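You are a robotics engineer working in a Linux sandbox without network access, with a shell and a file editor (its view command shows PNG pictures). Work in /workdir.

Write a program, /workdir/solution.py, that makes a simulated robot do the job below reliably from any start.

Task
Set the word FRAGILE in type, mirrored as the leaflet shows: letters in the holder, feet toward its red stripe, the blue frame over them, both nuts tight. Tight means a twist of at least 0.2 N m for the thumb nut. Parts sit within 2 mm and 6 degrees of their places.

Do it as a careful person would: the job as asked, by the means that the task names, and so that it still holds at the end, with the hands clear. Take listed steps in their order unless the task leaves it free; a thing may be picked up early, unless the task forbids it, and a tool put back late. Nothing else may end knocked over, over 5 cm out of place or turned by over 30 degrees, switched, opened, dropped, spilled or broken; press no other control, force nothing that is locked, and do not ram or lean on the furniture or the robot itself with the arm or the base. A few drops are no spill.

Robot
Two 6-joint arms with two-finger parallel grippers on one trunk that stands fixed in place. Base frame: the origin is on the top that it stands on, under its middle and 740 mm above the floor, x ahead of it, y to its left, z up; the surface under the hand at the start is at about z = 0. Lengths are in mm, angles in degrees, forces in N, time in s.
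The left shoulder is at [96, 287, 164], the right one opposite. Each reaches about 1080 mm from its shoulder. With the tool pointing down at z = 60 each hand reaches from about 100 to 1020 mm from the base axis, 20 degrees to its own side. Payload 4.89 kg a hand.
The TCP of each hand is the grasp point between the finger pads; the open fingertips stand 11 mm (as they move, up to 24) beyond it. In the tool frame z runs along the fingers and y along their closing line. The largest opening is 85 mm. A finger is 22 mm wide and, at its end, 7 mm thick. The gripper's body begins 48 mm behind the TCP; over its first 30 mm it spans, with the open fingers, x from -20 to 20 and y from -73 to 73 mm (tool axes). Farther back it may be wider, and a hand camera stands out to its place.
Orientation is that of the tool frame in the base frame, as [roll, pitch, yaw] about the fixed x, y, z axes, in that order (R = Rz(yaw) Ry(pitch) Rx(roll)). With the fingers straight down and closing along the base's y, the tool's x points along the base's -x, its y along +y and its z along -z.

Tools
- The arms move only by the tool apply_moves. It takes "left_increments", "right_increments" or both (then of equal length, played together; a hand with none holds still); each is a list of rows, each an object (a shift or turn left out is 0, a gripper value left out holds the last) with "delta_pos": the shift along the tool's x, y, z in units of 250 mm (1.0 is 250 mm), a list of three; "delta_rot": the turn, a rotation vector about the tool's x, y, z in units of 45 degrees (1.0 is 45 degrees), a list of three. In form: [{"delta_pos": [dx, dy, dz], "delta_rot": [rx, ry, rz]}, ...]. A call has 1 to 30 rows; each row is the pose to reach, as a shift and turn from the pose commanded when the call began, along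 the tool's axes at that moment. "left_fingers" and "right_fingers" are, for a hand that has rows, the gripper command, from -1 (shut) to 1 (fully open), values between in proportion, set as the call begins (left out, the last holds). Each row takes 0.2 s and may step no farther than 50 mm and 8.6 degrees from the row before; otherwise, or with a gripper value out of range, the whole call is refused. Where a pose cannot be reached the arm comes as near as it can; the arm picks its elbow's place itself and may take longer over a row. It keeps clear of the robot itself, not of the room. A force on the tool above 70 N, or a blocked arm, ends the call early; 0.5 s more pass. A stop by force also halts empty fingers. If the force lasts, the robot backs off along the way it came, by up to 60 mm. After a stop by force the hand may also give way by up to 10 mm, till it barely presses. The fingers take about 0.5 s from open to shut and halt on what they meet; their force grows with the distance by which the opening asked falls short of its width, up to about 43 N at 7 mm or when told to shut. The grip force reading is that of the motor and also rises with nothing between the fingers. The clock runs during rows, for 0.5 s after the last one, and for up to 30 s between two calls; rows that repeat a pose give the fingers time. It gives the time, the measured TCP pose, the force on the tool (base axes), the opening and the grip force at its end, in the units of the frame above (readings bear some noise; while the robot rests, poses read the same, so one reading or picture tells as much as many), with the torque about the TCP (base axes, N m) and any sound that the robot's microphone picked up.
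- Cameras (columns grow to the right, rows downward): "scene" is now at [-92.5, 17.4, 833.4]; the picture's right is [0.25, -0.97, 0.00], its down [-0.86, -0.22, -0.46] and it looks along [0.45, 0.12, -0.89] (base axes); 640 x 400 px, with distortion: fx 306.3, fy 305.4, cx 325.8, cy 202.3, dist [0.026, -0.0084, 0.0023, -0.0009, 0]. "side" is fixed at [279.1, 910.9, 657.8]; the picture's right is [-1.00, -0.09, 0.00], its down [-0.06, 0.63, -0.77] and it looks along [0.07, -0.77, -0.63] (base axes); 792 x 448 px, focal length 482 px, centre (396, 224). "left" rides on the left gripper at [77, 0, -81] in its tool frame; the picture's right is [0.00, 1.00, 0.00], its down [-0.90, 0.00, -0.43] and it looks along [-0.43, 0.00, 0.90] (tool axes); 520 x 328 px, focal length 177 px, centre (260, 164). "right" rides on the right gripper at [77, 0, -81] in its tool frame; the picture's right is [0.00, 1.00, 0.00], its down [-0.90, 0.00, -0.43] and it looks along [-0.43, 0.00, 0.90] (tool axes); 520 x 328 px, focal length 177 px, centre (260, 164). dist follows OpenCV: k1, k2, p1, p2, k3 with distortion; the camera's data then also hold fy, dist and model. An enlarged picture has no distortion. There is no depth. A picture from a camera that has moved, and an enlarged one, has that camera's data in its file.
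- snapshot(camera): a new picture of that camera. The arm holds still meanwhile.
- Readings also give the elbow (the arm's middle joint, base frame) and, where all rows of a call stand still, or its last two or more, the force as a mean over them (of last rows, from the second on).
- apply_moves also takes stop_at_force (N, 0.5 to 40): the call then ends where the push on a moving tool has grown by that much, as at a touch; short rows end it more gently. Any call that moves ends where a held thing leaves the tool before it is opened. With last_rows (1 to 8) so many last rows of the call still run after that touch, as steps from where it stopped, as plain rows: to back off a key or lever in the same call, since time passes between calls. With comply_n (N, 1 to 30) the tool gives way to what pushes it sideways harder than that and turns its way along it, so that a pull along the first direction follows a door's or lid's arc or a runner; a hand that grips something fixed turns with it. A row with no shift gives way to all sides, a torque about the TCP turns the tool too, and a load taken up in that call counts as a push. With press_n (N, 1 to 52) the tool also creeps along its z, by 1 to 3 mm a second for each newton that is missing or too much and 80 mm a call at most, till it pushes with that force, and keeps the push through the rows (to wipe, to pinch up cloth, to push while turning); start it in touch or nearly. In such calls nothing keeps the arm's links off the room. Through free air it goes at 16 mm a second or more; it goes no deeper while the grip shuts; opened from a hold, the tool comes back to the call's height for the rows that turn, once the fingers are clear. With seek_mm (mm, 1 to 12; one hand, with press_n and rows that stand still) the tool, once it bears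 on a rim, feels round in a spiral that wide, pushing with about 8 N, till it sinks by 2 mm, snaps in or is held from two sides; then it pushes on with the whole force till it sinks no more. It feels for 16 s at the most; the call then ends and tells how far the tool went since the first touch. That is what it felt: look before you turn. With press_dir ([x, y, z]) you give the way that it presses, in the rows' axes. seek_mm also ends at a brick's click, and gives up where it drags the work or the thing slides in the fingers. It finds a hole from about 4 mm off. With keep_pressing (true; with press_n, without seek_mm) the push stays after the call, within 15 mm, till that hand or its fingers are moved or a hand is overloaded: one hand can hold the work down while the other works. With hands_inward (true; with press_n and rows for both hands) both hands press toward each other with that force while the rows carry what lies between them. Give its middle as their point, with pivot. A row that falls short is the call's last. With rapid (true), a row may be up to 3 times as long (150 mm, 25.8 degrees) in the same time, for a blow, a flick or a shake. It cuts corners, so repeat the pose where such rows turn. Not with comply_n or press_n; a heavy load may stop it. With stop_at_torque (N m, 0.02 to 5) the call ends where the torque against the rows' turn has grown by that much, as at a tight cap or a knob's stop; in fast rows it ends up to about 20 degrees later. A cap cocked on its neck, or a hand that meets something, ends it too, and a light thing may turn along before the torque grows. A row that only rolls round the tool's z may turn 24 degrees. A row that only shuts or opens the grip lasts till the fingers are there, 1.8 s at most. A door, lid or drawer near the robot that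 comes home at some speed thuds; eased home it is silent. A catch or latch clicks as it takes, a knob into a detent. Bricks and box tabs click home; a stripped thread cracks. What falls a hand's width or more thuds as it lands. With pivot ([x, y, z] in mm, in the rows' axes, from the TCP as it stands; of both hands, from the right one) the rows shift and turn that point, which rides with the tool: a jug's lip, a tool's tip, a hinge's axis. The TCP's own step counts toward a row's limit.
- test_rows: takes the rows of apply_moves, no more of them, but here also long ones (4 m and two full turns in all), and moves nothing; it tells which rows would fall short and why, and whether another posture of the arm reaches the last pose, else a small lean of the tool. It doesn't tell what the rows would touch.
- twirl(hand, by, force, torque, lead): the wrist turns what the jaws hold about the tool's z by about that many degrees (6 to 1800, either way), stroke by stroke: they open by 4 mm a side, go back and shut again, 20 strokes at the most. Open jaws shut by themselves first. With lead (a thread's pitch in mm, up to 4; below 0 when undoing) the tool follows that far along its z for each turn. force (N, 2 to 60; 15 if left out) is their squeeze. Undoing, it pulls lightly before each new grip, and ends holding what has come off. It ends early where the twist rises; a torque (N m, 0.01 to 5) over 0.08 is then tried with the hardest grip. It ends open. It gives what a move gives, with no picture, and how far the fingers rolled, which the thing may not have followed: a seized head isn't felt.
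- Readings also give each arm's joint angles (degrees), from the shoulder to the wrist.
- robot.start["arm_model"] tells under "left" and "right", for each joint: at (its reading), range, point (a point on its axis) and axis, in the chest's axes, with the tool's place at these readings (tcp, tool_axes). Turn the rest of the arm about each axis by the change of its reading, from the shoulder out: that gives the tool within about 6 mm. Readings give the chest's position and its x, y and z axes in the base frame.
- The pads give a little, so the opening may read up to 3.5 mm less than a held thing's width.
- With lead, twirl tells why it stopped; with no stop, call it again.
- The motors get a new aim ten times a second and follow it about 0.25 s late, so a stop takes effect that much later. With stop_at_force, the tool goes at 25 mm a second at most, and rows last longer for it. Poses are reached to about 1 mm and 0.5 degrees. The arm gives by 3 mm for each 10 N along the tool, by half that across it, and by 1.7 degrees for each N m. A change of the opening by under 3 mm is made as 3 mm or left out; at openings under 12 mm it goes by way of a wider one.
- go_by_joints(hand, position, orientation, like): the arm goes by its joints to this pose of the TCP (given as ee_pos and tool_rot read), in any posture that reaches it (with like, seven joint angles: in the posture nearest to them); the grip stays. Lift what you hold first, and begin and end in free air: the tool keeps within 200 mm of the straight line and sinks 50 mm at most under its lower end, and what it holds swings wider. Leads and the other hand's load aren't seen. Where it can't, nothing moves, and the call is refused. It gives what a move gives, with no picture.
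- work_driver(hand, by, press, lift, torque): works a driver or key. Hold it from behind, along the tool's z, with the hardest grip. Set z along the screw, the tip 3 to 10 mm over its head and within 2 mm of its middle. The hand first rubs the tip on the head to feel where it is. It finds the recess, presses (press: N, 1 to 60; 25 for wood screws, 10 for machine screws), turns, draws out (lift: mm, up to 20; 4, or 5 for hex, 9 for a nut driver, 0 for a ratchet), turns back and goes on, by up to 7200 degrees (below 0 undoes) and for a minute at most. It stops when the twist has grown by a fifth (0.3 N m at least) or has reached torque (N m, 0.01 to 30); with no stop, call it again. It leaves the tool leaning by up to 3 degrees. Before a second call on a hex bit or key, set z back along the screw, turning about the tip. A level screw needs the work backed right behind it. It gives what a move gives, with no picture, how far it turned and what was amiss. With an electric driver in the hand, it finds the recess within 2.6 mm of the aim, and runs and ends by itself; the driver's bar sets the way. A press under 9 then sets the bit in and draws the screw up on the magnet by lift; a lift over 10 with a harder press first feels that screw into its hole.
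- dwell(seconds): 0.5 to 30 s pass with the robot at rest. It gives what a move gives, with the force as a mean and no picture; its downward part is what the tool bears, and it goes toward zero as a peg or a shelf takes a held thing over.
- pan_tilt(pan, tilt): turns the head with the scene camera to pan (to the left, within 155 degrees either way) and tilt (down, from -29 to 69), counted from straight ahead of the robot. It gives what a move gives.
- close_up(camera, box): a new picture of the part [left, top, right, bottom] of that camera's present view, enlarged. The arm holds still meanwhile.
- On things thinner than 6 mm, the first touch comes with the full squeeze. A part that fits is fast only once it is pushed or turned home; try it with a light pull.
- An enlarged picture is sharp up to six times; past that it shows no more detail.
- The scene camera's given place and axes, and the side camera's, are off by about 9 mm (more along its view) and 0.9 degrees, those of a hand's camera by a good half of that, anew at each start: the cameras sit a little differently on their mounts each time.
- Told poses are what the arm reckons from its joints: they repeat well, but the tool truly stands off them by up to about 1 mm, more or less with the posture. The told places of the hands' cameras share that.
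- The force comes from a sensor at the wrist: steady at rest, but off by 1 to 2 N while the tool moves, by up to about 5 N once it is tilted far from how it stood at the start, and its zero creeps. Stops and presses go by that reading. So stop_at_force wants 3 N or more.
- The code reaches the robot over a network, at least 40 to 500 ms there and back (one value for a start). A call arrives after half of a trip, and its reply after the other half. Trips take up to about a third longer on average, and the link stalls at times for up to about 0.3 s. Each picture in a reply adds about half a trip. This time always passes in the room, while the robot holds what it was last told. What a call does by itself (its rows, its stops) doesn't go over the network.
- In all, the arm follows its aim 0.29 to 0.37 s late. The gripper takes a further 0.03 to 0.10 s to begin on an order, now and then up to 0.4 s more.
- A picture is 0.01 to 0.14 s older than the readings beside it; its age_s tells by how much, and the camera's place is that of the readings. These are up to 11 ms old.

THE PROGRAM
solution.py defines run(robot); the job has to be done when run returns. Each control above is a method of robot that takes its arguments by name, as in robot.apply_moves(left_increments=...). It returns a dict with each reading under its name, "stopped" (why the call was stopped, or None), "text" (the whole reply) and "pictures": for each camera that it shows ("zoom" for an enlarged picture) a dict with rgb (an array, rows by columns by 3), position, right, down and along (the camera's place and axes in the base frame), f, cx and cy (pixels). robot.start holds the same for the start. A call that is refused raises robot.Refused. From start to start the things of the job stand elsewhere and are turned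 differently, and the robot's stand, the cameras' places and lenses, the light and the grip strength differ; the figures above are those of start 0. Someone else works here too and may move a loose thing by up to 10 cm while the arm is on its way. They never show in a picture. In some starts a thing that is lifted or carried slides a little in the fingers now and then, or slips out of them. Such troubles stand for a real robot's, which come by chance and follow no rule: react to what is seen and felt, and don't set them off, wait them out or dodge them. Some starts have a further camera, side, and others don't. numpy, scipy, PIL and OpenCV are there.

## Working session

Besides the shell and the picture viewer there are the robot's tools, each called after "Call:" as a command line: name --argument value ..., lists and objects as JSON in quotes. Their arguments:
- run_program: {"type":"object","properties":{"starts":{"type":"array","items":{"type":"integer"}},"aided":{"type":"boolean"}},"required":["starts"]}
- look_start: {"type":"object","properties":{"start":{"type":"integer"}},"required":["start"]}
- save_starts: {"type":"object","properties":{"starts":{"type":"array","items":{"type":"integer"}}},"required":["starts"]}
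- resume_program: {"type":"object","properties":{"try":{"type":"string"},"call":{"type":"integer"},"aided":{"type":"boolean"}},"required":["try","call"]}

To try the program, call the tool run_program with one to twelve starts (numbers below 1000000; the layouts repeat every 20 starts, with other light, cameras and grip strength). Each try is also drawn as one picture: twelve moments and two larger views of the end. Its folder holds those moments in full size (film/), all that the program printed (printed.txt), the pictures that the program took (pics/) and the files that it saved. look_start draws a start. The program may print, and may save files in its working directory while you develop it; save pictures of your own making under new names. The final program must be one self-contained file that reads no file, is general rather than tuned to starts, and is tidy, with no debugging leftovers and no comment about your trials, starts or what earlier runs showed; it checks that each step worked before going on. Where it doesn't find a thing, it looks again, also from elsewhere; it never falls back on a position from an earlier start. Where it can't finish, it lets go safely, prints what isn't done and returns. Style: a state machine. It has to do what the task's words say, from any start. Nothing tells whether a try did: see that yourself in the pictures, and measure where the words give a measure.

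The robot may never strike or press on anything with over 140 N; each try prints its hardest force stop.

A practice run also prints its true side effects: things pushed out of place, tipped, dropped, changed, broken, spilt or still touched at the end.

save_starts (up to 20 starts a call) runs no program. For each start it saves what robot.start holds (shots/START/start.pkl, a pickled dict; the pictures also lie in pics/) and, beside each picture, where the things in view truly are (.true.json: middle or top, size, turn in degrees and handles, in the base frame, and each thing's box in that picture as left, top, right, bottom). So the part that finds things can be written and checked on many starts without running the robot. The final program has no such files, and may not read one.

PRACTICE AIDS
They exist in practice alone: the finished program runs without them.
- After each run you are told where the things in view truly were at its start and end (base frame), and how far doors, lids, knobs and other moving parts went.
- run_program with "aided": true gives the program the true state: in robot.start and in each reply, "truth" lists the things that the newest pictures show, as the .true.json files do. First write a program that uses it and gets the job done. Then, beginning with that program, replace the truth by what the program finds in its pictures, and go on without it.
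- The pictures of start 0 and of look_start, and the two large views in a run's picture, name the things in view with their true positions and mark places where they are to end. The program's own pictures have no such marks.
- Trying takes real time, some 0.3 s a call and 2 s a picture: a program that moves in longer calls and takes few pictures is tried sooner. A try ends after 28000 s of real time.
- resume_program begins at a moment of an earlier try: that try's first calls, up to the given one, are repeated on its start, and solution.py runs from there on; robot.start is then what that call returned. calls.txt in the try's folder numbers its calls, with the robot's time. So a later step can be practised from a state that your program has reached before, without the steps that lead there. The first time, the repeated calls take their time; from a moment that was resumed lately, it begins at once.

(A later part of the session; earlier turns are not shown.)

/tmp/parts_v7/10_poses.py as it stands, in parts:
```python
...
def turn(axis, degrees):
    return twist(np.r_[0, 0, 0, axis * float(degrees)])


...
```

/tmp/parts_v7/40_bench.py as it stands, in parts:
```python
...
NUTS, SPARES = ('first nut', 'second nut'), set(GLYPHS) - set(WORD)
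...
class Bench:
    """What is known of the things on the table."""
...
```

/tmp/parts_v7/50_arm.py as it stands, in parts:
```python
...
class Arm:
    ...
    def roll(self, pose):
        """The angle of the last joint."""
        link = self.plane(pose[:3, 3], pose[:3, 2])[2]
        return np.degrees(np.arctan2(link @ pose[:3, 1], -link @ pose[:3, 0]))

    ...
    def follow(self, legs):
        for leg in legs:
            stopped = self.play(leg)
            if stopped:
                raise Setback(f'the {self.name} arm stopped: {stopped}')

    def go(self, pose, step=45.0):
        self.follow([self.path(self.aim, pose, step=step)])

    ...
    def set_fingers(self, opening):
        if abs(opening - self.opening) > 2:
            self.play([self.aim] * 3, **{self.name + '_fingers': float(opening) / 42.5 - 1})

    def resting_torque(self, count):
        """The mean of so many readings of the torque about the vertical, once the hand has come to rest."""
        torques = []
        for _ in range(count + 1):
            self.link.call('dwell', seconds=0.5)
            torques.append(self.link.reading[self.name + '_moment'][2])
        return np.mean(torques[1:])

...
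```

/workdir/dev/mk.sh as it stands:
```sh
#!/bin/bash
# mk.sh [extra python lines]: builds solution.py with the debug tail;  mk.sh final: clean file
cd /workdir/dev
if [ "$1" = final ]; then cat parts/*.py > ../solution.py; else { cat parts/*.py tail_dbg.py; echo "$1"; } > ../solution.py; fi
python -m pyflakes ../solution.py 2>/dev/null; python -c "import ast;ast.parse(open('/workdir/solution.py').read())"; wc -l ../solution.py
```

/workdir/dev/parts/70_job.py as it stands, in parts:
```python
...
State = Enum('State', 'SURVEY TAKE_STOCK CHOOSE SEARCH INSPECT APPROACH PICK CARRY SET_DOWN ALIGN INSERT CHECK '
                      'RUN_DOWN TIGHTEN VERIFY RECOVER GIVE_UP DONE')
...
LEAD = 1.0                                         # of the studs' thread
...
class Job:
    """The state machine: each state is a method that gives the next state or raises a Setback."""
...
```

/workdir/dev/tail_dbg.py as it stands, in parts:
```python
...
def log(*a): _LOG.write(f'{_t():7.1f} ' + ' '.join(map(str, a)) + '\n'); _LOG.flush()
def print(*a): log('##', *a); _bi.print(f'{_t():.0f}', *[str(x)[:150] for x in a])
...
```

```bash
cd /workdir/runs; cat 020_start160/printed.txt | cut -c1-220;  for d in 024*; do echo == $d; grep -E 'resting_torque|twirl' $d/log.txt | sed 's/ \[0\.[0-9]s\]//' | cut -c1-150 | awk '{ if ($2=="resting_torque") printf "%s/%s ", $3,$5; else print "\n" $0}'; echo; done | head -90
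```

```text
start the twist at the wrist rose to the torque asked for [272.7, -45.5, 60.3] [-179.9, -0.2, 109.3] [-0.09, 0.18, -0.01] [1.3, 0.6, -0.3] 35.9 [('type ', [303.0, 74.0, 20.0], 76.0, 0), ('thumb', [273.0, -45.0, 38.0], 86
time_s: 646.4
left_ee_pos: [272.7, -45.5, 60.3]
left_tool_rot: [-179.9, -0.2, 109.3]
left_wrist_force: [1.3, 0.6, -0.3]
left_mean force: [1.1, 0.71, -0.15]
left_moment: [-0.09, 0.18, -0.01]
left_width 150.0, -15.2, 0.0, 101.1, 85.9, 90.0, 0.2]
right_elbow: [160.1, -369.9, 574.0]
chest position: [-0.1, -0.0, 164.2]
chest axes: [[1.0, 0.0, 0.0], [0.0, 1.0, 0.0], [0.0, 0.0, 1.0]]
head pan, tilt: [0.0, 62.0]
fingers rolled: 262.0
strokes: 4
stopped: the twist at the wrist rose to the torque asked for
grip None [272.7, -45.5, 60.3] [180.0, -0.2, 109.2] [0.01, -0.07, -0.1] [1.4, 0.2, -0.3] 24.0 [('type ', [303.0, 74.0, 20.0], 76.0, 0), ('thumb', [273.0, -45.0, 38.0], 86.0, 0)]
tighten None [272.7, -45.5, 60.3] [-180.0, -0.2, 108.9] [0.03, -0.02, 0.04] [1.3, 0.0, 0.1] 24.0 [('type ', [303.0, 74.0, 20.0], 76.0, 0), ('thumb', [273.0, -45.0, 38.0], 86.0, 0)]
tighten None [272.6, -45.5, 60.3] [179.9, -0.2, 108.3] [-0.13, -0.07, 0.07] [0.7, 0.4, 0.1] 24.0 [('type ', [303.0, 74.0, 20.0], 76.0, 0), ('thumb', [273.0, -45.0, 38.0], 86.0, 0)]
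tighten None [272.6, -45.4, 60.3] [179.9, -0.2, 107.8] [-0.12, 0.3, 0.27] [1.5, 1.1, 0.3] 24.0 [('type ', [303.0, 74.0, 20.0], 76.0, 0), ('thumb', [273.0, -45.0, 38.0], 86.0, 0)]
tighten None [272.6, -45.4, 60.3] [179.9, -0.2, 107.1] [-0.22, 0.11, 0.19] [-0.6, 1.7, 0.7] 24.0 [('type ', [303.0, 74.0, 20.0], 76.0, 0), ('thumb', [273.0, -45.0, 38.0], 85.0, 0)]
tighten None [272.6, -45.4, 60.3] [179.9, -0.2, 106.7] [-0.04, -0.05, 0.18] [1.8, -0.5, 0.1] 24.0 [('type ', [303.0, 74.0, 20.0], 76.0, 0), ('thumb', [273.0, -45.0, 38.0], 85.0, 0)]
tighten None [272.6, -45.4, 60.2] [179.9, -0.2, 106.1] [-0.08, 0.0, 0.31] [2.0, -0.6, -0.1] 24.0 [('type ', [303.0, 74.0, 20.0], 76.0, 0), ('thumb', [273.0, -45.0, 38.0], 85.0, 0)]
tighten None [272.6, -45.4, 60.2] [179.9, -0.2, 105.4] [-0.16, -0.16, 0.17] [0.4, 0.8, 0.2] 24.0 [('type ', [303.0, 74.0, 20.0], 76.0, 0), ('thumb', [273.0, -45.0, 38.0], 84.0, 0)]
open None [272.6, -45.4, 60.1] [180.0, -0.2, 105.0] [-0.14, 0.16, -0.02] [1.0, 1.0, 0.4] 35.9 [('type ', [303.0, 74.0, 20.0], 76.0, 0), ('thumb', [273.0, -45.0, 38.0], 84.0, 0)]
grip None [272.5, -45.3, 60.2] [180.0, -0.2, 105.0] [-0.14, 0.18, 0.03] [0.7, 0.9, 0.7] 24.0 [('type ', [303.0, 74.0, 20.0], 76.0, 0), ('thumb', [273.0, -45.0, 38.0], 84.0, 0)]
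loosen None [272.6, -45.3, 60.2] [-180.0, -0.2, 105.5] [-0.08, 0.19, -0.11] [0.7, 0.8, 1.0] 24.0 [('type ', [303.0, 74.0, 20.0], 76.0, 0), ('thumb', [273.0, -45.0, 38.0], 84.0, 0)]
loosen None [272.6, -45.3, 60.1] [-179.9, -0.2, 106.0] [-0.08, 0.19, -0.03] [1.7, 0.8, 0.1] 24.0 [('type ', [303.0, 74.0, 20.0], 76.0, 0), ('thumb', [273.0, -45.0, 38.0], 84.0, 0)]
loosen None [272.6, -45.3, 60.1] [-179.9, -0.3, 106.6] [-0.19, 0.01, -0.18] [-0.1, 1.4, 1.0] 24.0 [('type ', [303.0, 74.0, 20.0], 76.0, 0), ('thumb', [273.0, -45.0, 38.0], 84.0, 0)]
loosen None [272.6, -45.3, 60.1] [-179.8, -0.3, 107.1] [-0.01, -0.13, -0.16] [1.4, -0.4, -0.1] 24.0 [('type ', [303.0, 74.0, 20.0], 76.0, 0), ('thumb', [273.0, -45.0, 38.0], 85.0, 0)]
loosen None [272.6, -45.3, 60.0] [-179.8, -0.3, 107.6] [-0.18, -0.04, -0.21] [0.2, 0.7, 0.1] 24.0 [('type ', [303.0, 74.0, 20.0], 76.0, 0), ('thumb', [273.0, -45.0, 38.0], 85.0, 0)]
loosen None [272.6, -45.3, 60.0] [-179.8, -0.3, 108.4] [-0.13, -0.07, -0.29] [0.8, 0.5, 0.1] 24.0 [('type ', [303.0, 74.0, 20.0], 76.0, 0), ('thumb', [273.0, -45.0, 38.0], 85.0, 0)]
open None [272.6, -45.3, 60.0] [-179.9, -0.3, 108.6] [-0.11, 0.08, -0.01] [0.5, 0.7, 0.4] 35.9 [('type ', [303.0, 74.0, 20.0], 76.0, 0), ('thumb', [273.0, -45.0, 38.0], 86.0, 0)]
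{'by': -1800, 'lead': -1} ['time_s: 767.5', 'fingers rolled: -891.0', 'strokes: 7']
 None [272.5, -45.3, 62.2] [179.9, -0.8, -78.2] [0.02, 0.04, -0.02] [0.3, -0.2, -0.6] 35.9 [('type ', [303.0, 74.0, 20.0], 76.0, 0), ('thumb', [272.0, -45.0, 40.0], -101.0, 0)]
{'by': -1800, 'lead': -1} ['time_s: 833.6', 'fingers rolled: -720.0', 'strokes: 5']
 None [271.6, -45.0, 64.2] [-179.6, -0.5, -78.4] [-0.11, 0.03, 0.0] [0.3, 0.7, -0.2] 35.9 [('type ', [302.0, 74.0, 20.0], 76.0, 0), ('thumb', [272.0, -45.0, 42.0], -101.0, 0)]
{'by': -1800, 'lead': -1} ['time_s: 895.5', 'fingers rolled: -720.0', 'strokes: 5', 'stopped: it has come off its thread and is still held']
 it has come off its thread and is still held [271.2, -45.2, 70.6] [-179.5, 0.0, -78.3] [-0.01, 0.01, -0.02] [0.1, 0.0, -0.5] 24.0 [('type ', [302.0, 74.0, 20.0], 76.0, 0), ('thumb', [272.0, -45.0, 49.0], -101.0, 1)]
shut None [271.2, -45.2, 70.5] [-179.5, 0.0, -78.3] [-0.07, 0.04, -0.01] [0.3, 0.4, -0.4] 24.0 [('type ', [302.0, 74.0, 20.0], 76.0, 0), ('thumb', [272.0, -45.0, 49.0], -101.0, 1)]
up None [271.2, -44.9, 80.6] [-179.5, 0.0, -78.3] [-0.09, 0.08, -0.02] [0.6, 0.6, -0.7] 24.0 [('type ', [302.0, 74.0, 20.0], 76.0, 0), ('thumb', [272.0, -45.0, 59.0], -101.0, 1)]
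tilt None [271.2, -42.4, 80.2] [-179.5, -6.9, -78.2] [-0.01, 0.1, -0.04] [0.9, -0.1, -0.9] 24.0 [('type ', [302.0, 74.0, 20.0], 76.0, 0), ('thumb', [272.0, -45.0, 58.0], -101.0, 8)]
down stopped in row 12 (left hand): the force on the tool changed by as much as was asked; the commanded pose now lies on the row's line, as far along as the tool got [270.8, -41.9, 66.8] [-179.6, -6.7, -78.2] [0.0, 0.03
{'by': 1800, 'lead': 1, 'torque': 0.35} ['time_s: 974.9', 'fingers rolled: 1200.0', 'strokes: 7']
 None [269.9, -42.0, 67.0] [174.4, -3.6, -17.4] [0.01, 0.1, -0.01] [0.8, -0.2, 0.1] 36.5 [('type ', [302.0, 74.0, 20.0], 75.0, 0), ('thumb', [271.0, -45.0, 41.0], 140.0, 0)]
{'by': 1800, 'lead': 1, 'torque': 0.35} ['time_s: 1038.4', 'fingers rolled: 900.0', 'strokes: 6']
 None [271.3, -42.3, 65.3] [174.6, -3.1, -17.3] [-0.04, 0.0, -0.02] [0.1, 0.0, -0.6] 36.5 [('type ', [302.0, 74.0, 20.0], 75.0, 0), ('thumb', [271.0, -45.0, 39.0], -40.0, 0)]
{'by': 1800, 'lead': 1, 'torque': 0.35} ['time_s: 1040.7', 'fingers rolled: 0.0', 'strokes: 0', 'stopped: the grip shut on nothing']
 the grip shut on nothing [271.4, -41.4, 69.6] [174.6, -3.1, -17.3] [-0.17, 0.08, -0.02] [0.5, 0.9, 1.1] 0.0 [('type ', [302.0, 74.0, 20.0], 75.0, 0), ('thumb', [270.0, -45.0, 39.0], -37.0, 0)]
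{'by': 180, 'lead': 1, 'torque': 0.5} ['time_s: 1044.1', 'fingers rolled: 0.0', 'strokes: 0', 'stopped: the jaws are shut, and hold nothing']
 the jaws are shut, and hold nothing [271.5, -41.4, 69.6] [174.6, -3.1, -17.3] [-0.13, 0.15, -0.03] [0.7, 1.1, 0.7] 0.0 [('type ', [302.0, 74.0, 20.0], 75.0, 0), ('thumb', [270.0, -45.0, 39.0], -37.0, 0)]
{'by': 180, 'lead': 1, 'torque': 0.7} ['time_s: 1047.3', 'fingers rolled: 0.0', 'strokes: 0', 'stopped: the jaws are shut, and hold nothing']
 the jaws are shut, and hold nothing [271.5, -41.4, 69.6] [174.6, -3.1, -17.3] [-0.15, 0.13, -0.04] [0.7, 1.2, 0.6] 0.0 [('type ', [302.0, 74.0, 20.0], 75.0, 0), ('thumb', [270.0, -45.0, 39.0], -37.0, 0)]
{'by': 180, 'lead': 1, 'torque': 1.0} ['time_s: 1050.7', 'fingers rolled: 0.0', 'strokes: 0', 'stopped: the jaws are shut, and hold nothing']
 the jaws are shut, and hold nothing [271.5, -41.4, 69.6] [174.6, -3.1, -17.3] [-0.17, 0.12, -0.04] [0.6, 1.2, 0.7] 0.0 [('type ', [302.0, 74.0, 20.0], 75.0, 0), ('thumb', [270.0, -45.0, 39.0], -37.0, 0)]
{'by': 180, 'lead': 1, 'torque': 1.5} ['time_s: 1054.0', 'fingers rolled: 0.0', 'strokes: 0', 'stopped: the jaws are shut, and hold nothing']
 the jaws are shut, and hold nothing [271.5, -41.4, 69.6] [174.6, -3.1, -17.3] [-0.16, 0.12, -0.03] [0.7, 1.2, 0.7] 0.0 [('type ', [302.0, 74.0, 20.0], 75.0, 0), ('thumb', [270.0, -45.0, 39.0], -37.0, 0)]
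{'by': 180, 'lead': 1, 'torque': 2.2} ['time_s: 1057.3', 'fingers rolled: 0.0', 'strokes: 0', 'stopped: the jaws are shut, and hold nothing']
 the jaws are shut, and hold nothing [271.5, -41.4, 69.6] [174.6, -3.1, -17.3] [-0.19, 0.14, -0.04] [0.8, 1.5, 0.8] 0.0 [('type ', [302.0, 74.0, 20.0], 75.0, 0), ('thumb', [270.0, -45.0, 39.0], -37.0, 0)]
== 024_start161

== 024_start162

  696.2    call twirl None fingers rolled: 1090.0 strokes: 7

  759.2    call twirl None fingers rolled: 900.0 strokes: 6

  785.8    call twirl the twist at the wrist rose to the torque asked for fingers rolled: 140.0 strokes: 3
0.000/36.0 0.108/25.6 0.055/26.0 0.028/26.0 -0.076/25.6 -0.115/25.2 -0.141/24.4 0.106/24.0 0.164/24.4 0.172/24.4 0.204/24.4 0.230/24.4 0.255/24.4 0.274/24.4 0.292/24.4 
 1712.8    call twirl None fingers rolled: 1040.0 strokes: 7

 1776.2    call twirl None fingers rolled: 900.0 strokes: 6

 1813.1    call twirl the twist at the wrist rose to the torque asked for fingers rolled: 239.0 strokes: 4
0.020/39.2 0.128/24.0 0.283/24.4 0.229/24.4 0.251/24.4 0.246/24.4 0.268/24.4 0.294/24.8 0.274/24.8 0.283/25.2 0.225/25.6 0.212/25.6 0.050/26.0 -0.015/25.6 -0.048/25.6 -0.051/24.8 0.068/24.0 0.324/24.4 
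== 024_start165

  477.8    call twirl None fingers rolled: 1000.0 strokes: 7

  538.5    call twirl None fingers rolled: 900.0 strokes: 6

  573.4    call twirl the twist at the wrist rose to the torque asked for fingers rolled: 269.0 strokes: 4
-0.010/36.3 0.167/24.5 0.176/24.5 0.188/24.5 0.199/24.8 0.196/24.8 0.151/25.1 0.135/25.7 0.050/26.0 -0.007/26.0 -0.059/25.7 -0.071/25.1 -0.114/24.8 0.051/23.9 0.245/24.5 0.222/24.8 0.204/24.8 0.146/25.1 0.129/25.7 
 1046.9    call twirl None fingers rolled: 970.0 strokes: 6

 1107.1    call twirl None fingers rolled: 900.0 strokes: 6

 1142.3    call twirl the twist at the wrist rose to the torque asked for fingers rolled: 295.0 strokes: 4
-0.010/36.3 0.134/24.5 0.159/24.5 0.176/24.5 0.193/24.8 0.191/24.8 0.174/25.1 0.139/25.7 0.106/26.0 0.013/26.0 -0.029/25.7 -0.059/25.7 -0.085/24.8 -0.054/23.9 0.224/24.5 0.249/24.8 0.171/25.1 0.146/25.7 0.053/25.7 
== 024_start168

== 024_start170

  544.0    call twirl None fingers rolled: 1090.0 strokes: 7

  605.6    call twirl None fingers rolled: 900.0 strokes: 6

  631.9    call twirl the twist at the wrist rose to the torque asked for fingers rolled: 142.0 strokes: 3
0.010/36.0 0.121/25.6 0.080/26.0 0.115/26.0 0.003/26.0 -0.049/25.6 -0.121/25.2 -0.039/24.0 0.181/24.0 0.204/24.4 0.242/24.4 0.255/24.4 0.299/24.4 
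  964.6    call twirl None fingers rolled: 1010.0 strokes: 7

 1025.8    call twirl None fingers rolled: 900.0 strokes: 6

 1062.1    call twirl the twist at the wrist rose to the torque asked for fingers rolled: 318.0 strokes: 4
0.037/36.0 0.194/25.6 0.104/26.0 -0.027/26.0 -0.021/25.6 -0.116/25.2 -0.182/24.4 0.086/24.0 0.185/24.4 0.253/24.4 0.239/24.4 0.286/24.4 0.320/24.4 
== 024_start172

  611.4    call twirl None fingers rolled: 1130.0 strokes: 7

  674.0    call twirl None fingers rolled: 900.0 strokes: 6

  699.3    call twirl the twist at the wrist rose to the torque asked for fingers rolled: 142.0 strokes: 3
0.003/35.9 0.158/25.7 0.146/25.7 0.071/25.9 -0.004/25.9 0.050/25.9 -0.039/25.7 -0.129/24.8 -0.056/24.0 0.195/24.0 0.334/24.3 
 1250.1    call twirl None fingers rolled: 1020.0 strokes: 7

 1311.4    call twirl None fingers rolled: 900.0 strokes: 6

 1346.2    call twirl the twist at the wrist rose to the torque asked for fingers rolled: 267.0 strokes: 4
0.010/35.9 0.151/24.0 0.215/24.3 0.169/24.3 0.292/24.3 
== 024_start173

  561.6    call twirl None fingers rolled: 1100.0 strokes: 7

  623.8    call twirl None fingers rolled: 900.0 strokes: 6

  649.6    call twirl the twist at the wrist rose to the torque asked for fingers rolled: 141.0 strokes: 3
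-0.017/35.8 0.045/25.6 0.015/25.9 -0.013/25.9 -0.062/25.6 -0.124/25.3 -0.107/24.0 0.191/24.0 0.194/24.3 0.232/24.3 0.240/24.3 0.266/24.3 
== 024_start175

  579.9    call twirl None fingers rolled: 970.0 strokes: 6

  645.0    call twirl None fingers rolled: 900.0 strokes: 6

  683.4    call twirl the twist at the wrist rose to the torque asked for fingers rolled: 313.0 strokes: 4
0.000/36.4 0.068/26.0 0.014/26.0 -0.050/25.6 -0.053/25.2 -0.101/24.4 0.176/24.0 0.165/24.4 0.200/24.4 0.253/24.4 0.242/24.4 0.205/24.8 0.171/25.2 0.149/25.6 0.015/26.0 -0.001/26.0 -0.105/25.6 -0.084/25.2 -0.191/24.4 
 1208.2    call twirl None fingers rolled: 1000.0 strokes: 7

 1272.2    call twirl None fingers rolled: 900.0 strokes: 6

 1310.3    call twirl the twist at the wrist rose to the torque asked for fingers rolled: 288.0 strokes: 4
-0.003/36.4 0.175/24.4 0.191/24.4 0.220/24.4 0.234/24.4 0.224/24.8 0.199/25.2 0.139/25.6 0.079/26.0 -0.001/26.0 -0.061/25.6 -0.100/25.6 -0.126/24.8 0.054/24.0 0.256/24.4 0.240/24.8 0.199/25.2 0.130/25.6 0.075/26.0 
```

```bash
cd /workdir/dev
cat > /tmp/exp.py <<'EOF'
STEPS = ['frame'], NUTS
MOST_SETBACKS = 3
_ORDER = [None]
_run0 = run
def run(robot):
    h = [t for t in robot.start['truth'] if 'holder' in t['name']][0]['centre']
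    _ORDER[0] = 'ABCABC' if abs(h[1] - 16) < 2 else 'CBACBA' if abs(h[1] - 6) < 2 else 'AAABCA'
    rows = [{}] * 6
    r = robot.apply_moves(left_increments=rows, right_increments=rows, left_fingers=-1, right_fingers=-1)
    _bi.print('shut on nothing', r['left_gripper_force'], r['right_gripper_force'], _ORDER[0])
    robot.apply_moves(left_increments=rows[:3], right_increments=rows[:3], left_fingers=1, right_fingers=1)
    _run0(robot)
def _exp(j):
    arm, link = j.arm, j.link
    R = link.robot
    def yaw():
        tr = R.snapshot(camera=arm.name)['truth']
        n = [t['yaw'] for t in tr if 'nut' in t['name'] and t['centre'][2] > 25]
        h = [t['yaw'] for t in tr if 'holder' in t['name']]
        return n, h
    def M(): return link.reading[arm.name + '_moment'][2] - zero
    if arm.roll(arm.aim) > 30: arm.go(arm.aim @ turn(Z, -120))
    zero = arm.resting_torque(3)
    log('X start', yaw())
    arm.set_fingers(0)
    log('X grip', arm.name, link.reading[arm.name + '_gripper_force'], arm.opening, yaw())
    base, at = arm.aim, 0.0
    def rows(ways): arm.follow([[base @ turn(Z, w) for w in ways]])
    for _ in range(13):
        if arm.opening < 24.6: break
        rows([at + 2, at + 4]); at += 4
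        log('X seek', at, arm.opening, round(M(), 2))
    for kind in _ORDER[0]:
        for k in range(6):
            at += 2.5 if arm.opening < 24.6 else 1.0 if arm.opening < 25.0 else 0 if arm.opening < 25.4 else -2
            if kind == 'A': ways = list(np.arange(-4.5, 0.1, 0.5)) * 2
            if kind == 'B': ways = list(np.linspace(-4.5, 0, 20))
            if kind == 'C': ways = list(np.linspace(-7, 0, 5)) * 4
            rows([at + w for w in ways])
            m = M()
            log('X', kind, at, round(arm.roll(arm.pose) - arm.roll(base), 1), arm.opening, round(m, 2), link.reading[arm.name + '_gripper_force'], yaw())
        rows([at - 5] + list(at + np.linspace(-5, -3, 5)))
        m = M(); rest = arm.resting_torque(5) - zero
        log('X rest', arm.opening, round(m, 2), round(rest, 3))
        rows(list(at + np.linspace(-3, 0, 5)))
    arm.set_fingers(36)
    log('X open', yaw())
    for t in (0.4, 0.6):
        link.call('twirl', hand=arm.name, by=150, lead=LEAD, torque=t, force=60)
        log('X twirl', t, yaw())
    return State.DONE
Job.tighten = _exp
_pick0 = Job.pick
def _pk2(j):
    s = _pick0(j); log('X pick', j.arm.name, j.link.reading[j.arm.name + '_gripper_force'], j.arm.opening); return s
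Job.pick = _pk2
_run1 = Job.run
def _limited(j):
    c = j.link.call
    def call(control, **k):
        if j.link.reading['time_s'] > 720: raise SystemExit
        return c(control, **k)
    j.link.call = call
    try: _run1(j)
    except SystemExit: pass
Job.run = _limited
EOF
bash mk.sh "$(cat /tmp/exp.py)"; python - <<'EOF'
import pickle,glob
s=pickle.load(open(sorted(glob.glob('/workdir/runs/027_start221/v00*.pkl'))[0],'rb'))
print(s['truth'][:2])
EOF
grep -n "robot.start" parts/*.py
```

```text
2314 ../solution.py
[{'name': 'type holder', 'centre': [389.0, 22.0, 20.0], 'size': [280.0, 56.0, 40.0], 'yaw': -72.0, 'tilt': 0, 'foot_top_z': [0.0, 40.0]}, {'name': 'letter g type', 'centre': [272.0, 30.0, 18.0], 'size': [21.0, 36.0, 36.0], 'yaw': -31.0, 'tilt': 0, 'foot_top_z': [0.0, 36.0]}]
parts/50_arm.py:38:        self.robot, self.reading = robot, robot.start
parts/50_arm.py:49:        start = link.robot.start
```

Call:
run_program --starts '[302,309,308,310,301]' --aided true

```text
start 302: the program ran to its end; ended at 34 s after 94 calls; force stops 0; side effects: none; picture: runs/029_start302/film.png
truly, at the start (base frame, mm): type holder middle [296.0, 16.0, 20.0], turned -89.0 degrees; letter g type middle [277.0, 264.0, 24.0], turned 146.0 degrees; letter e type middle [191.0, 51.0, 18.0], turned -89.0 degrees; letter i type middle [328.0, 373.0, 24.0], turned -85.0 degrees; letter r type middle [328.0, 315.0, 24.0], turned -92.0 degrees; letter f type middle [188.0, 176.0, 18.0], turned -58.0 degrees; letter l type middle [377.0, 92.0, 18.0], turned 97.0 degrees; letter a type middle [324.0, 435.0, 10.0], turned -117.0 degrees; clamp frame middle [328.0, -185.0, 22.0], turned 0.0 degrees; thumb nut middle [366.0, -261.0, 13.0],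 turned 59.0 degrees; thumb nut middle [284.0, -315.0, 10.0], turned 171.0 degrees; type leaflet middle [573.0, 40.0, 133.0], turned -90.0 degrees; clamp board middle [328.0, -225.0, 9.0], turned -90.0 degrees; letter p type middle [388.0, 257.0, 24.0], turned -88.0 degrees; type board middle [328.0, 315.0, 3.0], turned -90.0 degrees
truly, at the end (base frame, mm): type holder middle [296.0, 16.0, 20.0], turned -89.0 degrees; letter g type middle [277.0, 264.0, 24.0], turned 146.0 degrees; letter e type middle [191.0, 51.0, 18.0], turned -89.0 degrees; letter i type middle [328.0, 373.0, 24.0], turned -85.0 degrees; letter r type middle [328.0, 315.0, 24.0], turned -92.0 degrees; letter f type middle [188.0, 176.0, 18.0], turned -58.0 degrees; letter l type middle [377.0, 92.0, 18.0], turned 97.0 degrees; letter a type middle [324.0, 435.0, 10.0], turned -117.0 degrees; clamp frame middle [328.0, -185.0, 22.0], turned 0.0 degrees; thumb nut middle [366.0, -261.0, 13.0], turned 59.0 degrees; thumb nut middle [284.0, -315.0, 10.0], turned 171.0 degrees
shut on nothing 18.1 16.8 ABCABC
24 CRASH            'at least two-dimensional' % a.ndim)
numpy.linalg.LinAlgError: 0-dimensional array given. Array must be at least two-dimensional

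24 SURVEY: 0-dimensional array given. Array must be at least two-dimensional
24 CRASH            'at least two-dimensional' % a.ndim)
numpy.linalg.LinAlgError: 0-dimensional array given. Array must be at least two-dimensional

24 SURVEY: 0-dimensional array given. Array must be at least two-dimensional
24 CRASH            'at least two-dimensional' % a.ndim)
numpy.linalg.LinAlgError: 0-dimensional array given. Array must be at least two-dimensional

24 SURVEY: 0-dimensional array given. Array must be at least two-dimensional
24 CRASH            'at least two-dimensional' % a.ndim)
numpy.linalg.LinAlgError: 0-dimensional array given. Array must be at least two-dimensional

24 SURVEY: 0-dimensional array given. Array must be at least two-dimensional
24 Giving up. Not done: F, R, A, G, I, L, E, frame, first nut, second nut.

start 309: the program ran to its end; ended at 49 s after 62 calls; force stops 0; side effects: none; picture: runs/029_start309/film.png
truly, at the start (base frame, mm): type holder middle [341.0, 6.0, 20.0], turned 172.0 degrees; letter g type middle [539.0, 242.0, 18.0], turned 4.0 degrees; letter e type middle [541.0, 331.0, 18.0], turned 80.0 degrees; letter i type middle [416.0, 314.0, 24.0], turned 139.0 degrees; letter r type middle [378.0, 265.0, 24.0], turned -92.0 degrees; letter f type middle [147.0, 46.0, 18.0], turned -131.0 degrees; letter l type middle [385.0, 111.0, 18.0], turned -65.0 degrees; letter a type middle [463.0, 89.0, 18.0], turned -61.0 degrees; clamp frame middle [369.0, -233.0, 22.0], turned -2.0 degrees; thumb nut middle [332.0, -288.0, 13.0], turned -98.0 degrees; thumb nut middle [399.0, -309.0, 13.0], turned -95.0 degrees; type leaflet middle [621.0, -16.0, 133.0], turned -92.0 degrees; letter p type middle [438.0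, 207.0, 24.0], turned -88.0 degrees; clamp board middle [367.0, -273.0, 9.0], turned -92.0 degrees; type board middle [378.0, 265.0, 3.0], turned -90.0 degrees; letter t type middle [318.0, 323.0, 24.0], turned -93.0 degrees
truly, at the end (base frame, mm): type holder middle [341.0, 6.0, 20.0], turned 172.0 degrees; letter g type middle [539.0, 242.0, 18.0], turned 4.0 degrees; letter e type middle [541.0, 331.0, 18.0], turned 80.0 degrees; letter i type middle [416.0, 314.0, 24.0], turned 139.0 degrees; letter r type middle [378.0, 265.0, 24.0], turned -92.0 degrees; letter f type middle [147.0, 46.0, 18.0], turned -131.0 degrees; letter l type middle [385.0, 111.0, 18.0], turned -65.0 degrees; letter a type middle [463.0, 89.0, 18.0], turned -61.0 degrees; clamp frame middle [369.0, -233.0, 22.0], turned -2.0 degrees; thumb nut middle [332.0, -288.0, 13.0], turned -98.0 degrees; thumb nut middle [399.0, -309.0, 13.0], turned -95.0 degrees
shut on nothing 16.0 16.3 CBACBA
27 CRASH            'at least two-dimensional' % a.ndim)
numpy.linalg.LinAlgError: 0-dimensional array given. Array must be at least two-dimensional

27 SURVEY: 0-dimensional array given. Array must be at least two-dimensional
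27 CRASH            'at least two-dimensional' % a.ndim)
numpy.linalg.LinAlgError: 0-dimensional array given. Array must be at least two-dimensional

27 SURVEY: 0-dimensional array given. Array must be at least two-dimensional
27 CRASH            'at least two-dimensional' % a.ndim)
numpy.linalg.LinAlgError: 0-dimensional array given. Array must be at least two-dimensional

27 SURVEY: 0-dimensional array given. Array must be at least two-dimensional
27 CRASH            'at least two-dimensional' % a.ndim)
numpy.linalg.LinAlgError: 0-dimensional array given. Array must be at least two-dimensional

27 SURVEY: 0-dimensional array given. Array must be at least two-dimensional
27 Giving up. Not done: F, R, A, G, I, L, E, frame, first nut, second nut.

start 308: the program ran to its end; ended at 45 s after 94 calls; force stops 0; side effects: none; picture: runs/029_start308/film.png
truly, at the start (base frame, mm): type holder middle [338.0, 82.0, 20.0], turned -87.0 degrees; letter g type middle [124.0, 261.0, 18.0], turned 157.0 degrees; letter e type middle [430.0, 188.0, 18.0], turned -86.0 degrees; letter i type middle [333.0, 427.0, 24.0], turned -91.0 degrees; letter r type middle [331.0, 344.0, 24.0], turned 0.0 degrees; letter f type middle [393.0, 449.0, 24.0], turned 89.0 degrees; letter l type middle [229.0, 134.0, 18.0], turned -178.0 degrees; letter a type middle [184.0, 271.0, 10.0], turned -175.0 degrees; clamp frame middle [328.0, -135.0, 22.0], turned 0.0 degrees; thumb nut middle [326.0, -273.0, 7.0], turned -62.0 degrees; thumb nut middle [324.0, -190.0, 13.0], turned -176.0 degrees; type leaflet middle [573.0, 90.0, 133.0], turned -90.0 degrees; letter p type middle [381.0, 306.0, 24.0], turned -94.0 degrees; clamp board middle [328.0, -175.0,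 9.0], turned -90.0 degrees; type board middle [327.0, 370.0, 3.0], turned -96.0 degrees; letter t type middle [274.0, 434.0, 24.0], turned -99.0 degrees
truly, at the end (base frame, mm): type holder middle [338.0, 82.0, 20.0], turned -87.0 degrees; letter g type middle [124.0, 261.0, 18.0], turned 157.0 degrees; letter e type middle [430.0, 188.0, 18.0], turned -86.0 degrees; letter i type middle [333.0, 427.0, 24.0], turned -91.0 degrees; letter r type middle [331.0, 344.0, 24.0], turned 0.0 degrees; letter f type middle [393.0, 449.0, 24.0], turned 89.0 degrees; letter l type middle [229.0, 134.0, 18.0], turned -178.0 degrees; letter a type middle [184.0, 271.0, 10.0], turned -175.0 degrees; clamp frame middle [328.0, -135.0, 22.0], turned 0.0 degrees; thumb nut middle [326.0, -273.0, 7.0], turned -62.0 degrees; thumb nut middle [324.0, -190.0, 13.0], turned -176.0 degrees
shut on nothing 23.8 21.4 AAABCA
25 CRASH            'at least two-dimensional' % a.ndim)
numpy.linalg.LinAlgError: 0-dimensional array given. Array must be at least two-dimensional

25 SURVEY: 0-dimensional array given. Array must be at least two-dimensional
25 CRASH            'at least two-dimensional' % a.ndim)
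numpy.linalg.LinAlgError: 0-dimensional array given. Array must be at least two-dimensional

25 SURVEY: 0-dimensional array given. Array must be at least two-dimensional
25 CRASH            'at least two-dimensional' % a.ndim)
numpy.linalg.LinAlgError: 0-dimensional array given. Array must be at least two-dimensional

25 SURVEY: 0-dimensional array given. Array must be at least two-dimensional
25 CRASH            'at least two-dimensional' % a.ndim)
numpy.linalg.LinAlgError: 0-dimensional array given. Array must be at least two-dimensional

25 SURVEY: 0-dimensional array given. Array must be at least two-dimensional
25 Giving up. Not done: F, R, A, G, I, L, E, frame, first nut, second nut.

start 310: the program ran to its end; ended at 49 s after 94 calls; force stops 0; side effects: none; picture: runs/029_start310/film.png
truly, at the start (base frame, mm): type holder middle [351.0, 51.0, 20.0], turned 5.0 degrees; letter g type middle [496.0, 437.0, 21.0], turned -103.0 degrees; letter e type middle [203.0, 171.0, 18.0], turned -156.0 degrees; letter i type middle [413.0, 419.0, 24.0], turned -76.0 degrees; letter r type middle [378.0, 365.0, 24.0], turned -92.0 degrees; letter f type middle [223.0, 463.0, 18.0], turned 97.0 degrees; letter l type middle [254.0, 450.0, 16.0], turned -7.0 degrees; letter a type middle [476.0, 492.0, 18.0], turned -89.0 degrees; clamp frame middle [386.0, -130.0, 22.0], turned 0.0 degrees; thumb nut middle [425.0, -261.0, 10.0], turned -52.0 degrees; thumb nut middle [376.0, -231.0, 13.0], turned -18.0 degrees; type leaflet middle [631.0, 96.0, 133.0], turned -90.0 degrees; letter p type middle [438.0, 307.0, 24.0], turned -88.0 degrees; type board middle [378.0, 365.0, 3.0], turned -90.0 degrees; letter t type middle [318.0, 423.0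, 24.0], turned -93.0 degrees; clamp board middle [386.0, -170.0, 9.0], turned -90.0 degrees
truly, at the end (base frame, mm): type holder middle [351.0, 51.0, 20.0], turned 5.0 degrees; letter g type middle [496.0, 437.0, 21.0], turned -103.0 degrees; letter e type middle [203.0, 171.0, 18.0], turned -156.0 degrees; letter i type middle [413.0, 419.0, 24.0], turned -76.0 degrees; letter r type middle [378.0, 365.0, 24.0], turned -92.0 degrees; letter f type middle [223.0, 463.0, 18.0], turned 97.0 degrees; letter l type middle [254.0, 450.0, 16.0], turned -7.0 degrees; letter a type middle [476.0, 492.0, 18.0], turned -89.0 degrees; clamp frame middle [386.0, -130.0, 22.0], turned 0.0 degrees; thumb nut middle [425.0, -261.0, 10.0], turned -52.0 degrees; thumb nut middle [376.0, -231.0, 13.0], turned -18.0 degrees
shut on nothing 25.1 24.2 AAABCA
26 CRASH            'at least two-dimensional' % a.ndim)
numpy.linalg.LinAlgError: 0-dimensional array given. Array must be at least two-dimensional

26 SURVEY: 0-dimensional array given. Array must be at least two-dimensional
26 CRASH            'at least two-dimensional' % a.ndim)
numpy.linalg.LinAlgError: 0-dimensional array given. Array must be at least two-dimensional

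26 SURVEY: 0-dimensional array given. Array must be at least two-dimensional
26 CRASH            'at least two-dimensional' % a.ndim)
numpy.linalg.LinAlgError: 0-dimensional array given. Array must be at least two-dimensional

26 SURVEY: 0-dimensional array given. Array must be at least two-dimensional
26 CRASH            'at least two-dimensional' % a.ndim)
numpy.linalg.LinAlgError: 0-dimensional array given. Array must be at least two-dimensional

26 SURVEY: 0-dimensional array given. Array must be at least two-dimensional
26 Giving up. Not done: F, R, A, G, I, L, E, frame, first nut, second nut.

start 301: the program ran to its end; ended at 53 s after 62 calls; force stops 0; side effects: none; picture: runs/029_start301/film.png
truly, at the start (base frame, mm): type holder middle [389.0, 22.0, 20.0], turned -72.0 degrees; letter g type middle [272.0, 30.0, 18.0], turned -32.0 degrees; letter e type middle [434.0, 427.0, 22.0], turned 19.0 degrees; letter i type middle [373.0, 371.0, 24.0], turned -30.0 degrees; letter r type middle [360.0, 298.0, 24.0], turned 142.0 degrees; letter f type middle [289.0, 462.0, 18.0], turned -83.0 degrees; letter l type middle [531.0, 332.0, 18.0], turned 34.0 degrees; letter a type middle [347.0, 196.0, 10.0], turned 111.0 degrees; clamp frame middle [378.0, -185.0, 22.0], turned 0.0 degrees; thumb nut middle [338.0, -270.0, 13.0], turned 90.0 degrees; thumb nut middle [412.0, -248.0, 13.0], turned -61.0 degrees; type leaflet middle [623.0, 40.0, 133.0], turned -90.0 degrees; clamp board middle [378.0, -225.0, 9.0], turned -90.0 degrees; letter p type middle [426.0, 263.0, 24.0], turned -87.0 degrees; type board middle [365.0, 320.0, 3.0], turned -89.0 degrees
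truly, at the end (base frame, mm): type holder middle [389.0, 22.0, 20.0], turned -72.0 degrees; letter g type middle [272.0, 30.0, 18.0], turned -32.0 degrees; letter e type middle [434.0, 427.0, 22.0], turned 19.0 degrees; letter i type middle [373.0, 371.0, 24.0], turned -30.0 degrees; letter r type middle [360.0, 298.0, 24.0], turned 142.0 degrees; letter f type middle [289.0, 462.0, 18.0], turned -83.0 degrees; letter l type middle [531.0, 332.0, 18.0], turned 34.0 degrees; letter a type middle [347.0, 196.0, 10.0], turned 111.0 degrees; clamp frame middle [378.0, -185.0, 22.0], turned 0.0 degrees; thumb nut middle [338.0, -270.0, 13.0], turned 90.0 degrees; thumb nut middle [412.0, -248.0, 13.0], turned -61.0 degrees
shut on nothing 33.6 32.8 AAABCA
30 CRASH            'at least two-dimensional' % a.ndim)
numpy.linalg.LinAlgError: 0-dimensional array given. Array must be at least two-dimensional

30 SURVEY: 0-dimensional array given. Array must be at least two-dimensional
30 CRASH            'at least two-dimensional' % a.ndim)
numpy.linalg.LinAlgError: 0-dimensional array given. Array must be at least two-dimensional

30 SURVEY: 0-dimensional array given. Array must be at least two-dimensional
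30 CRASH            'at least two-dimensional' % a.ndim)
numpy.linalg.LinAlgError: 0-dimensional array given. Array must be at least two-dimensional

30 SURVEY: 0-dimensional array given. Array must be at least two-dimensional
30 CRASH            'at least two-dimensional' % a.ndim)
numpy.linalg.LinAlgError: 0-dimensional array given. Array must be at least two-dimensional

30 SURVEY: 0-dimensional array given. Array must be at least two-dimensional
30 Giving up. Not done: F, R, A, G, I, L, E, frame, first nut, second nut.
```

```bash
cd /workdir/dev; cat >> /tmp/exp.py <<'EOF'
_oh = Bench.on_holder
Bench.on_holder = lambda b, p: b.holder is not None and _oh(b, p)
EOF
bash mk.sh "$(cat /tmp/exp.py)"; grep -n "STEPS\|wanted" parts/*.py | cut -c1-150
```

```text
2316 ../solution.py
parts/40_bench.py:4:STEPS = WORD, ['frame'], NUTS
parts/40_bench.py:36:    def wanted(self):
parts/40_bench.py:38:        steps = ([label for label in step if label not in self.fitted] for step in STEPS)
parts/40_bench.py:47:        return [label for label in self.wanted if kind_of(label) == part.kind]
parts/40_bench.py:51:            return set(self.wanted) & set(WORD) and SPARES <= {other.kind for other in self.loose}
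parts/70_job.py:5:MOST_SETBACKS, MOST_STEPS, MOST_ATTEMPTS = 18, 600, 4
parts/70_job.py:37:            if setbacks > MOST_SETBACKS or step > MOST_STEPS:
parts/70_job.py:200:        frame = bench.sight_frame(overview) if bench.wanted == ['frame'] else None
parts/70_job.py:210:        labels = [*bench.fitted, *bench.wanted]
parts/70_job.py:211:        for step in reversed(STEPS):
parts/70_job.py:234:        if not bench.wanted:
parts/70_job.py:263:            raise Setback(f"no part that can be taken was found for: {', '.join(bench.wanted)}")
parts/70_job.py:415:        self.stale |= self.bench.wanted == ['frame']    # the word is read once more before the frame goes over it
```

```bash
cd /workdir/dev; sed -i "s/^STEPS = \['frame'\], NUTS/STEPS = 'GR', ['frame'], NUTS/; s/> 720/> 830/" /tmp/exp.py; cat >> /tmp/exp.py <<'EOF'
_chk = Job.check
def _chk2(j):
    s = _chk(j); j.stale = False; return s
Job.check = _chk2
EOF
bash mk.sh "$(cat /tmp/exp.py)"; grep -n "^STEPS" ../solution.py
```

```text
2320 ../solution.py
834:STEPS = WORD, ['frame'], NUTS
2249:STEPS = 'GR', ['frame'], NUTS
```

Call:
run_program --starts '[302,309,308,301]' --aided true

```text
start 302: the program ran to its end; ended at 695 s after 336 calls; force stops 0; side effects: none; picture: runs/030_start302/film.png
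truly, at the start (base frame, mm): type holder middle [296.0, 16.0, 20.0], turned -89.0 degrees; letter g type middle [277.0, 264.0, 24.0], turned 146.0 degrees; letter e type middle [191.0, 51.0, 18.0], turned -89.0 degrees; letter i type middle [328.0, 373.0, 24.0], turned -85.0 degrees; letter r type middle [328.0, 315.0, 24.0], turned -92.0 degrees; letter f type middle [188.0, 176.0, 18.0], turned -58.0 degrees; letter l type middle [377.0, 92.0, 18.0], turned 97.0 degrees; letter a type middle [324.0, 435.0, 10.0], turned -117.0 degrees; clamp frame middle [328.0, -185.0, 22.0], turned 0.0 degrees; thumb nut middle [366.0, -261.0, 13.0], turned 59.0 degrees; thumb nut middle [284.0, -315.0, 10.0], turned 171.0 degrees; type leaflet middle [573.0, 40.0, 133.0], turned -90.0 degrees; clamp board middle [328.0, -225.0, 9.0], turned -90.0 degrees; letter p type middle [388.0, 257.0, 24.0], turned -88.0 degrees; type board middle [328.0, 315.0, 3.0], turned -90.0 degrees
truly, at the end (base frame, mm): type holder middle [295.0, 17.0, 20.0], turned -89.0 degrees; letter g type middle [295.0, 16.0, 32.0], turned -89.0 degrees; letter e type middle [191.0, 51.0, 18.0], turned -89.0 degrees; letter i type middle [328.0, 373.0, 24.0], turned -85.0 degrees; letter r type middle [296.0, -31.0, 32.0], turned -89.0 degrees; letter f type middle [188.0, 176.0, 18.0], turned -58.0 degrees; letter l type middle [377.0, 92.0, 18.0], turned 97.0 degrees; letter a type middle [324.0, 435.0, 10.0], turned -117.0 degrees; clamp frame middle [295.0, 17.0, 27.0], turned 91.0 degrees; thumb nut middle [297.0, -106.0, 38.0], turned 10.0 degrees; thumb nut middle [284.0, -315.0, 10.0], turned 171.0 degrees; clamp board middle [328.0, -225.0, 9.0], turned -90.0 degrees; type leaflet middle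 [573.0, 40.0, 133.0], turned -90.0 degrees; letter p type middle [388.0, 257.0, 24.0], turned -88.0 degrees; type board middle [328.0, 315.0, 3.0], turned -90.0 degrees
shut on nothing 18.1 16.8 ABCABC
185 PICK: the fingers missed the nut

start 309: the program ran to its end; ended at 719 s after 287 calls; force stops 0; side effects: none; picture: runs/030_start309/film.png
truly, at the start (base frame, mm): type holder middle [341.0, 6.0, 20.0], turned 172.0 degrees; letter g type middle [539.0, 242.0, 18.0], turned 4.0 degrees; letter e type middle [541.0, 331.0, 18.0], turned 80.0 degrees; letter i type middle [416.0, 314.0, 24.0], turned 139.0 degrees; letter r type middle [378.0, 265.0, 24.0], turned -92.0 degrees; letter f type middle [147.0, 46.0, 18.0], turned -131.0 degrees; letter l type middle [385.0, 111.0, 18.0], turned -65.0 degrees; letter a type middle [463.0, 89.0, 18.0], turned -61.0 degrees; clamp frame middle [369.0, -233.0, 22.0], turned -2.0 degrees; thumb nut middle [332.0, -288.0, 13.0], turned -98.0 degrees; thumb nut middle [399.0, -309.0, 13.0], turned -95.0 degrees; type leaflet middle [621.0, -16.0, 133.0], turned -92.0 degrees; letter p type middle [438.0, 207.0, 24.0], turned -88.0 degrees; clamp board middle [367.0, -273.0, 9.0], turned -92.0 degrees; type board middle [378.0, 265.0, 3.0], turned -90.0 degrees; letter t type middle [318.0, 323.0, 24.0], turned -93.0 degrees
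truly, at the end (base frame, mm): type holder middle [341.0, 4.0, 20.0], turned 171.0 degrees; letter g type middle [341.0, 5.0, 32.0], turned 171.0 degrees; letter e type middle [541.0, 331.0, 18.0], turned 80.0 degrees; letter i type middle [416.0, 314.0, 24.0], turned 139.0 degrees; letter r type middle [294.0, 12.0, 32.0], turned 171.0 degrees; letter f type middle [147.0, 46.0, 18.0], turned -131.0 degrees; letter l type middle [385.0, 111.0, 18.0], turned -65.0 degrees; letter a type middle [463.0, 89.0, 18.0], turned -61.0 degrees; clamp frame middle [341.0, 5.0, 27.0], turned -9.0 degrees; thumb nut middle [463.0, -15.0, 38.0], turned -105.0 degrees; thumb nut middle [399.0, -309.0, 13.0], turned -95.0 degrees; type leaflet middle [621.0, -17.0, 133.0], turned -92.0 degrees; letter p type middle [438.0, 207.0, 24.0], turned -88.0 degrees; clamp board middle [367.0, -273.0, 9.0], turned -92.0 degrees; type board middle [378.0, 265.0, 3.0], turned -90.0 degrees; letter t type middle [318.0, 323.0, 24.0], turned -93.0 degrees
shut on nothing 16.0 16.3 CBACBA
179 retry frame

start 308: the program ran to its end; ended at 784 s after 349 calls; force stops 0; side effects: none; picture: runs/030_start308/film.png
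truly, at the start (base frame, mm): type holder middle [338.0, 82.0, 20.0], turned -87.0 degrees; letter g type middle [124.0, 261.0, 18.0], turned 157.0 degrees; letter e type middle [430.0, 188.0, 18.0], turned -86.0 degrees; letter i type middle [333.0, 427.0, 24.0], turned -91.0 degrees; letter r type middle [331.0, 344.0, 24.0], turned 0.0 degrees; letter f type middle [393.0, 449.0, 24.0], turned 89.0 degrees; letter l type middle [229.0, 134.0, 18.0], turned -178.0 degrees; letter a type middle [184.0, 271.0, 10.0], turned -175.0 degrees; clamp frame middle [328.0, -135.0, 22.0], turned 0.0 degrees; thumb nut middle [326.0, -273.0, 7.0], turned -62.0 degrees; thumb nut middle [324.0, -190.0, 13.0], turned -176.0 degrees; type leaflet middle [573.0, 90.0, 133.0], turned -90.0 degrees; letter p type middle [381.0, 306.0, 24.0], turned -94.0 degrees; clamp board middle [328.0, -175.0, 9.0], turned -90.0 degrees; type board middle [327.0, 370.0, 3.0], turned -96.0 degrees; letter t type middle [274.0, 434.0, 24.0], turned -99.0 degrees
truly, at the end (base frame, mm): type holder middle [336.0, 83.0, 20.0], turned -88.0 degrees; letter g type middle [336.0, 83.0, 32.0], turned -88.0 degrees; letter e type middle [430.0, 188.0, 18.0], turned -86.0 degrees; letter i type middle [333.0, 427.0, 24.0], turned -91.0 degrees; letter r type middle [339.0, 35.0, 32.0], turned -88.0 degrees; letter f type middle [393.0, 449.0, 24.0], turned 89.0 degrees; letter l type middle [229.0, 134.0, 18.0], turned -178.0 degrees; letter a type middle [184.0, 271.0, 10.0], turned -175.0 degrees; clamp frame middle [337.0, 82.0, 27.0], turned 92.0 degrees; thumb nut middle [326.0, -273.0, 7.0], turned -62.0 degrees; thumb nut middle [342.0, -40.0, 38.0], turned 134.0 degrees; clamp board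 middle [328.0, -175.0, 9.0], turned -90.0 degrees; type leaflet middle [573.0, 90.0, 133.0], turned -90.0 degrees; letter p type middle [381.0, 306.0, 24.0], turned -94.0 degrees; type board middle [327.0, 370.0, 3.0], turned -96.0 degrees
shut on nothing 23.8 21.4 AAABCA
272 retry frame

start 301: the program ran to its end; ended at 770 s after 315 calls; force stops 0; side effects: none; picture: runs/030_start301/film.png
truly, at the start (base frame, mm): type holder middle [389.0, 22.0, 20.0], turned -72.0 degrees; letter g type middle [272.0, 30.0, 18.0], turned -32.0 degrees; letter e type middle [434.0, 427.0, 22.0], turned 19.0 degrees; letter i type middle [373.0, 371.0, 24.0], turned -30.0 degrees; letter r type middle [360.0, 298.0, 24.0], turned 142.0 degrees; letter f type middle [289.0, 462.0, 18.0], turned -83.0 degrees; letter l type middle [531.0, 332.0, 18.0], turned 34.0 degrees; letter a type middle [347.0, 196.0, 10.0], turned 111.0 degrees; clamp frame middle [378.0, -185.0, 22.0], turned 0.0 degrees; thumb nut middle [338.0, -270.0, 13.0], turned 90.0 degrees; thumb nut middle [412.0, -248.0, 13.0], turned -61.0 degrees; type leaflet middle [623.0, 40.0, 133.0], turned -90.0 degrees; clamp board middle [378.0, -225.0, 9.0], turned -90.0 degrees; letter p type middle [426.0, 263.0, 24.0], turned -87.0 degrees; type board middle [365.0, 320.0, 3.0], turned -89.0 degrees
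truly, at the end (base frame, mm): type holder middle [388.0, 21.0, 20.0], turned -73.0 degrees; letter g type middle [387.0, 21.0, 32.0], turned -74.0 degrees; letter e type middle [434.0, 427.0, 22.0], turned 19.0 degrees; letter i type middle [373.0, 371.0, 24.0], turned -30.0 degrees; letter r type middle [401.0, -25.0, 32.0], turned -74.0 degrees; letter f type middle [289.0, 462.0, 18.0], turned -83.0 degrees; letter l type middle [531.0, 332.0, 18.0], turned 34.0 degrees; letter a type middle [347.0, 196.0, 10.0], turned 111.0 degrees; clamp frame middle [388.0, 22.0, 27.0], turned 106.0 degrees; thumb nut middle [338.0, -270.0, 13.0], turned 90.0 degrees; thumb nut middle [423.0, -97.0, 38.0], turned -140.0 degrees; clamp board middle [378.0, -225.0, 9.0], turned -90.0 degrees; type leaflet middle [623.0, 40.0, 133.0], turned -90.0 degrees; letter p type middle [426.0, 263.0, 24.0], turned -87.0 degrees; type board middle [365.0, 320.0, 3.0], turned -89.0 degrees
shut on nothing 33.6 32.8 AAABCA
89 PICK: the fingers missed the G
```

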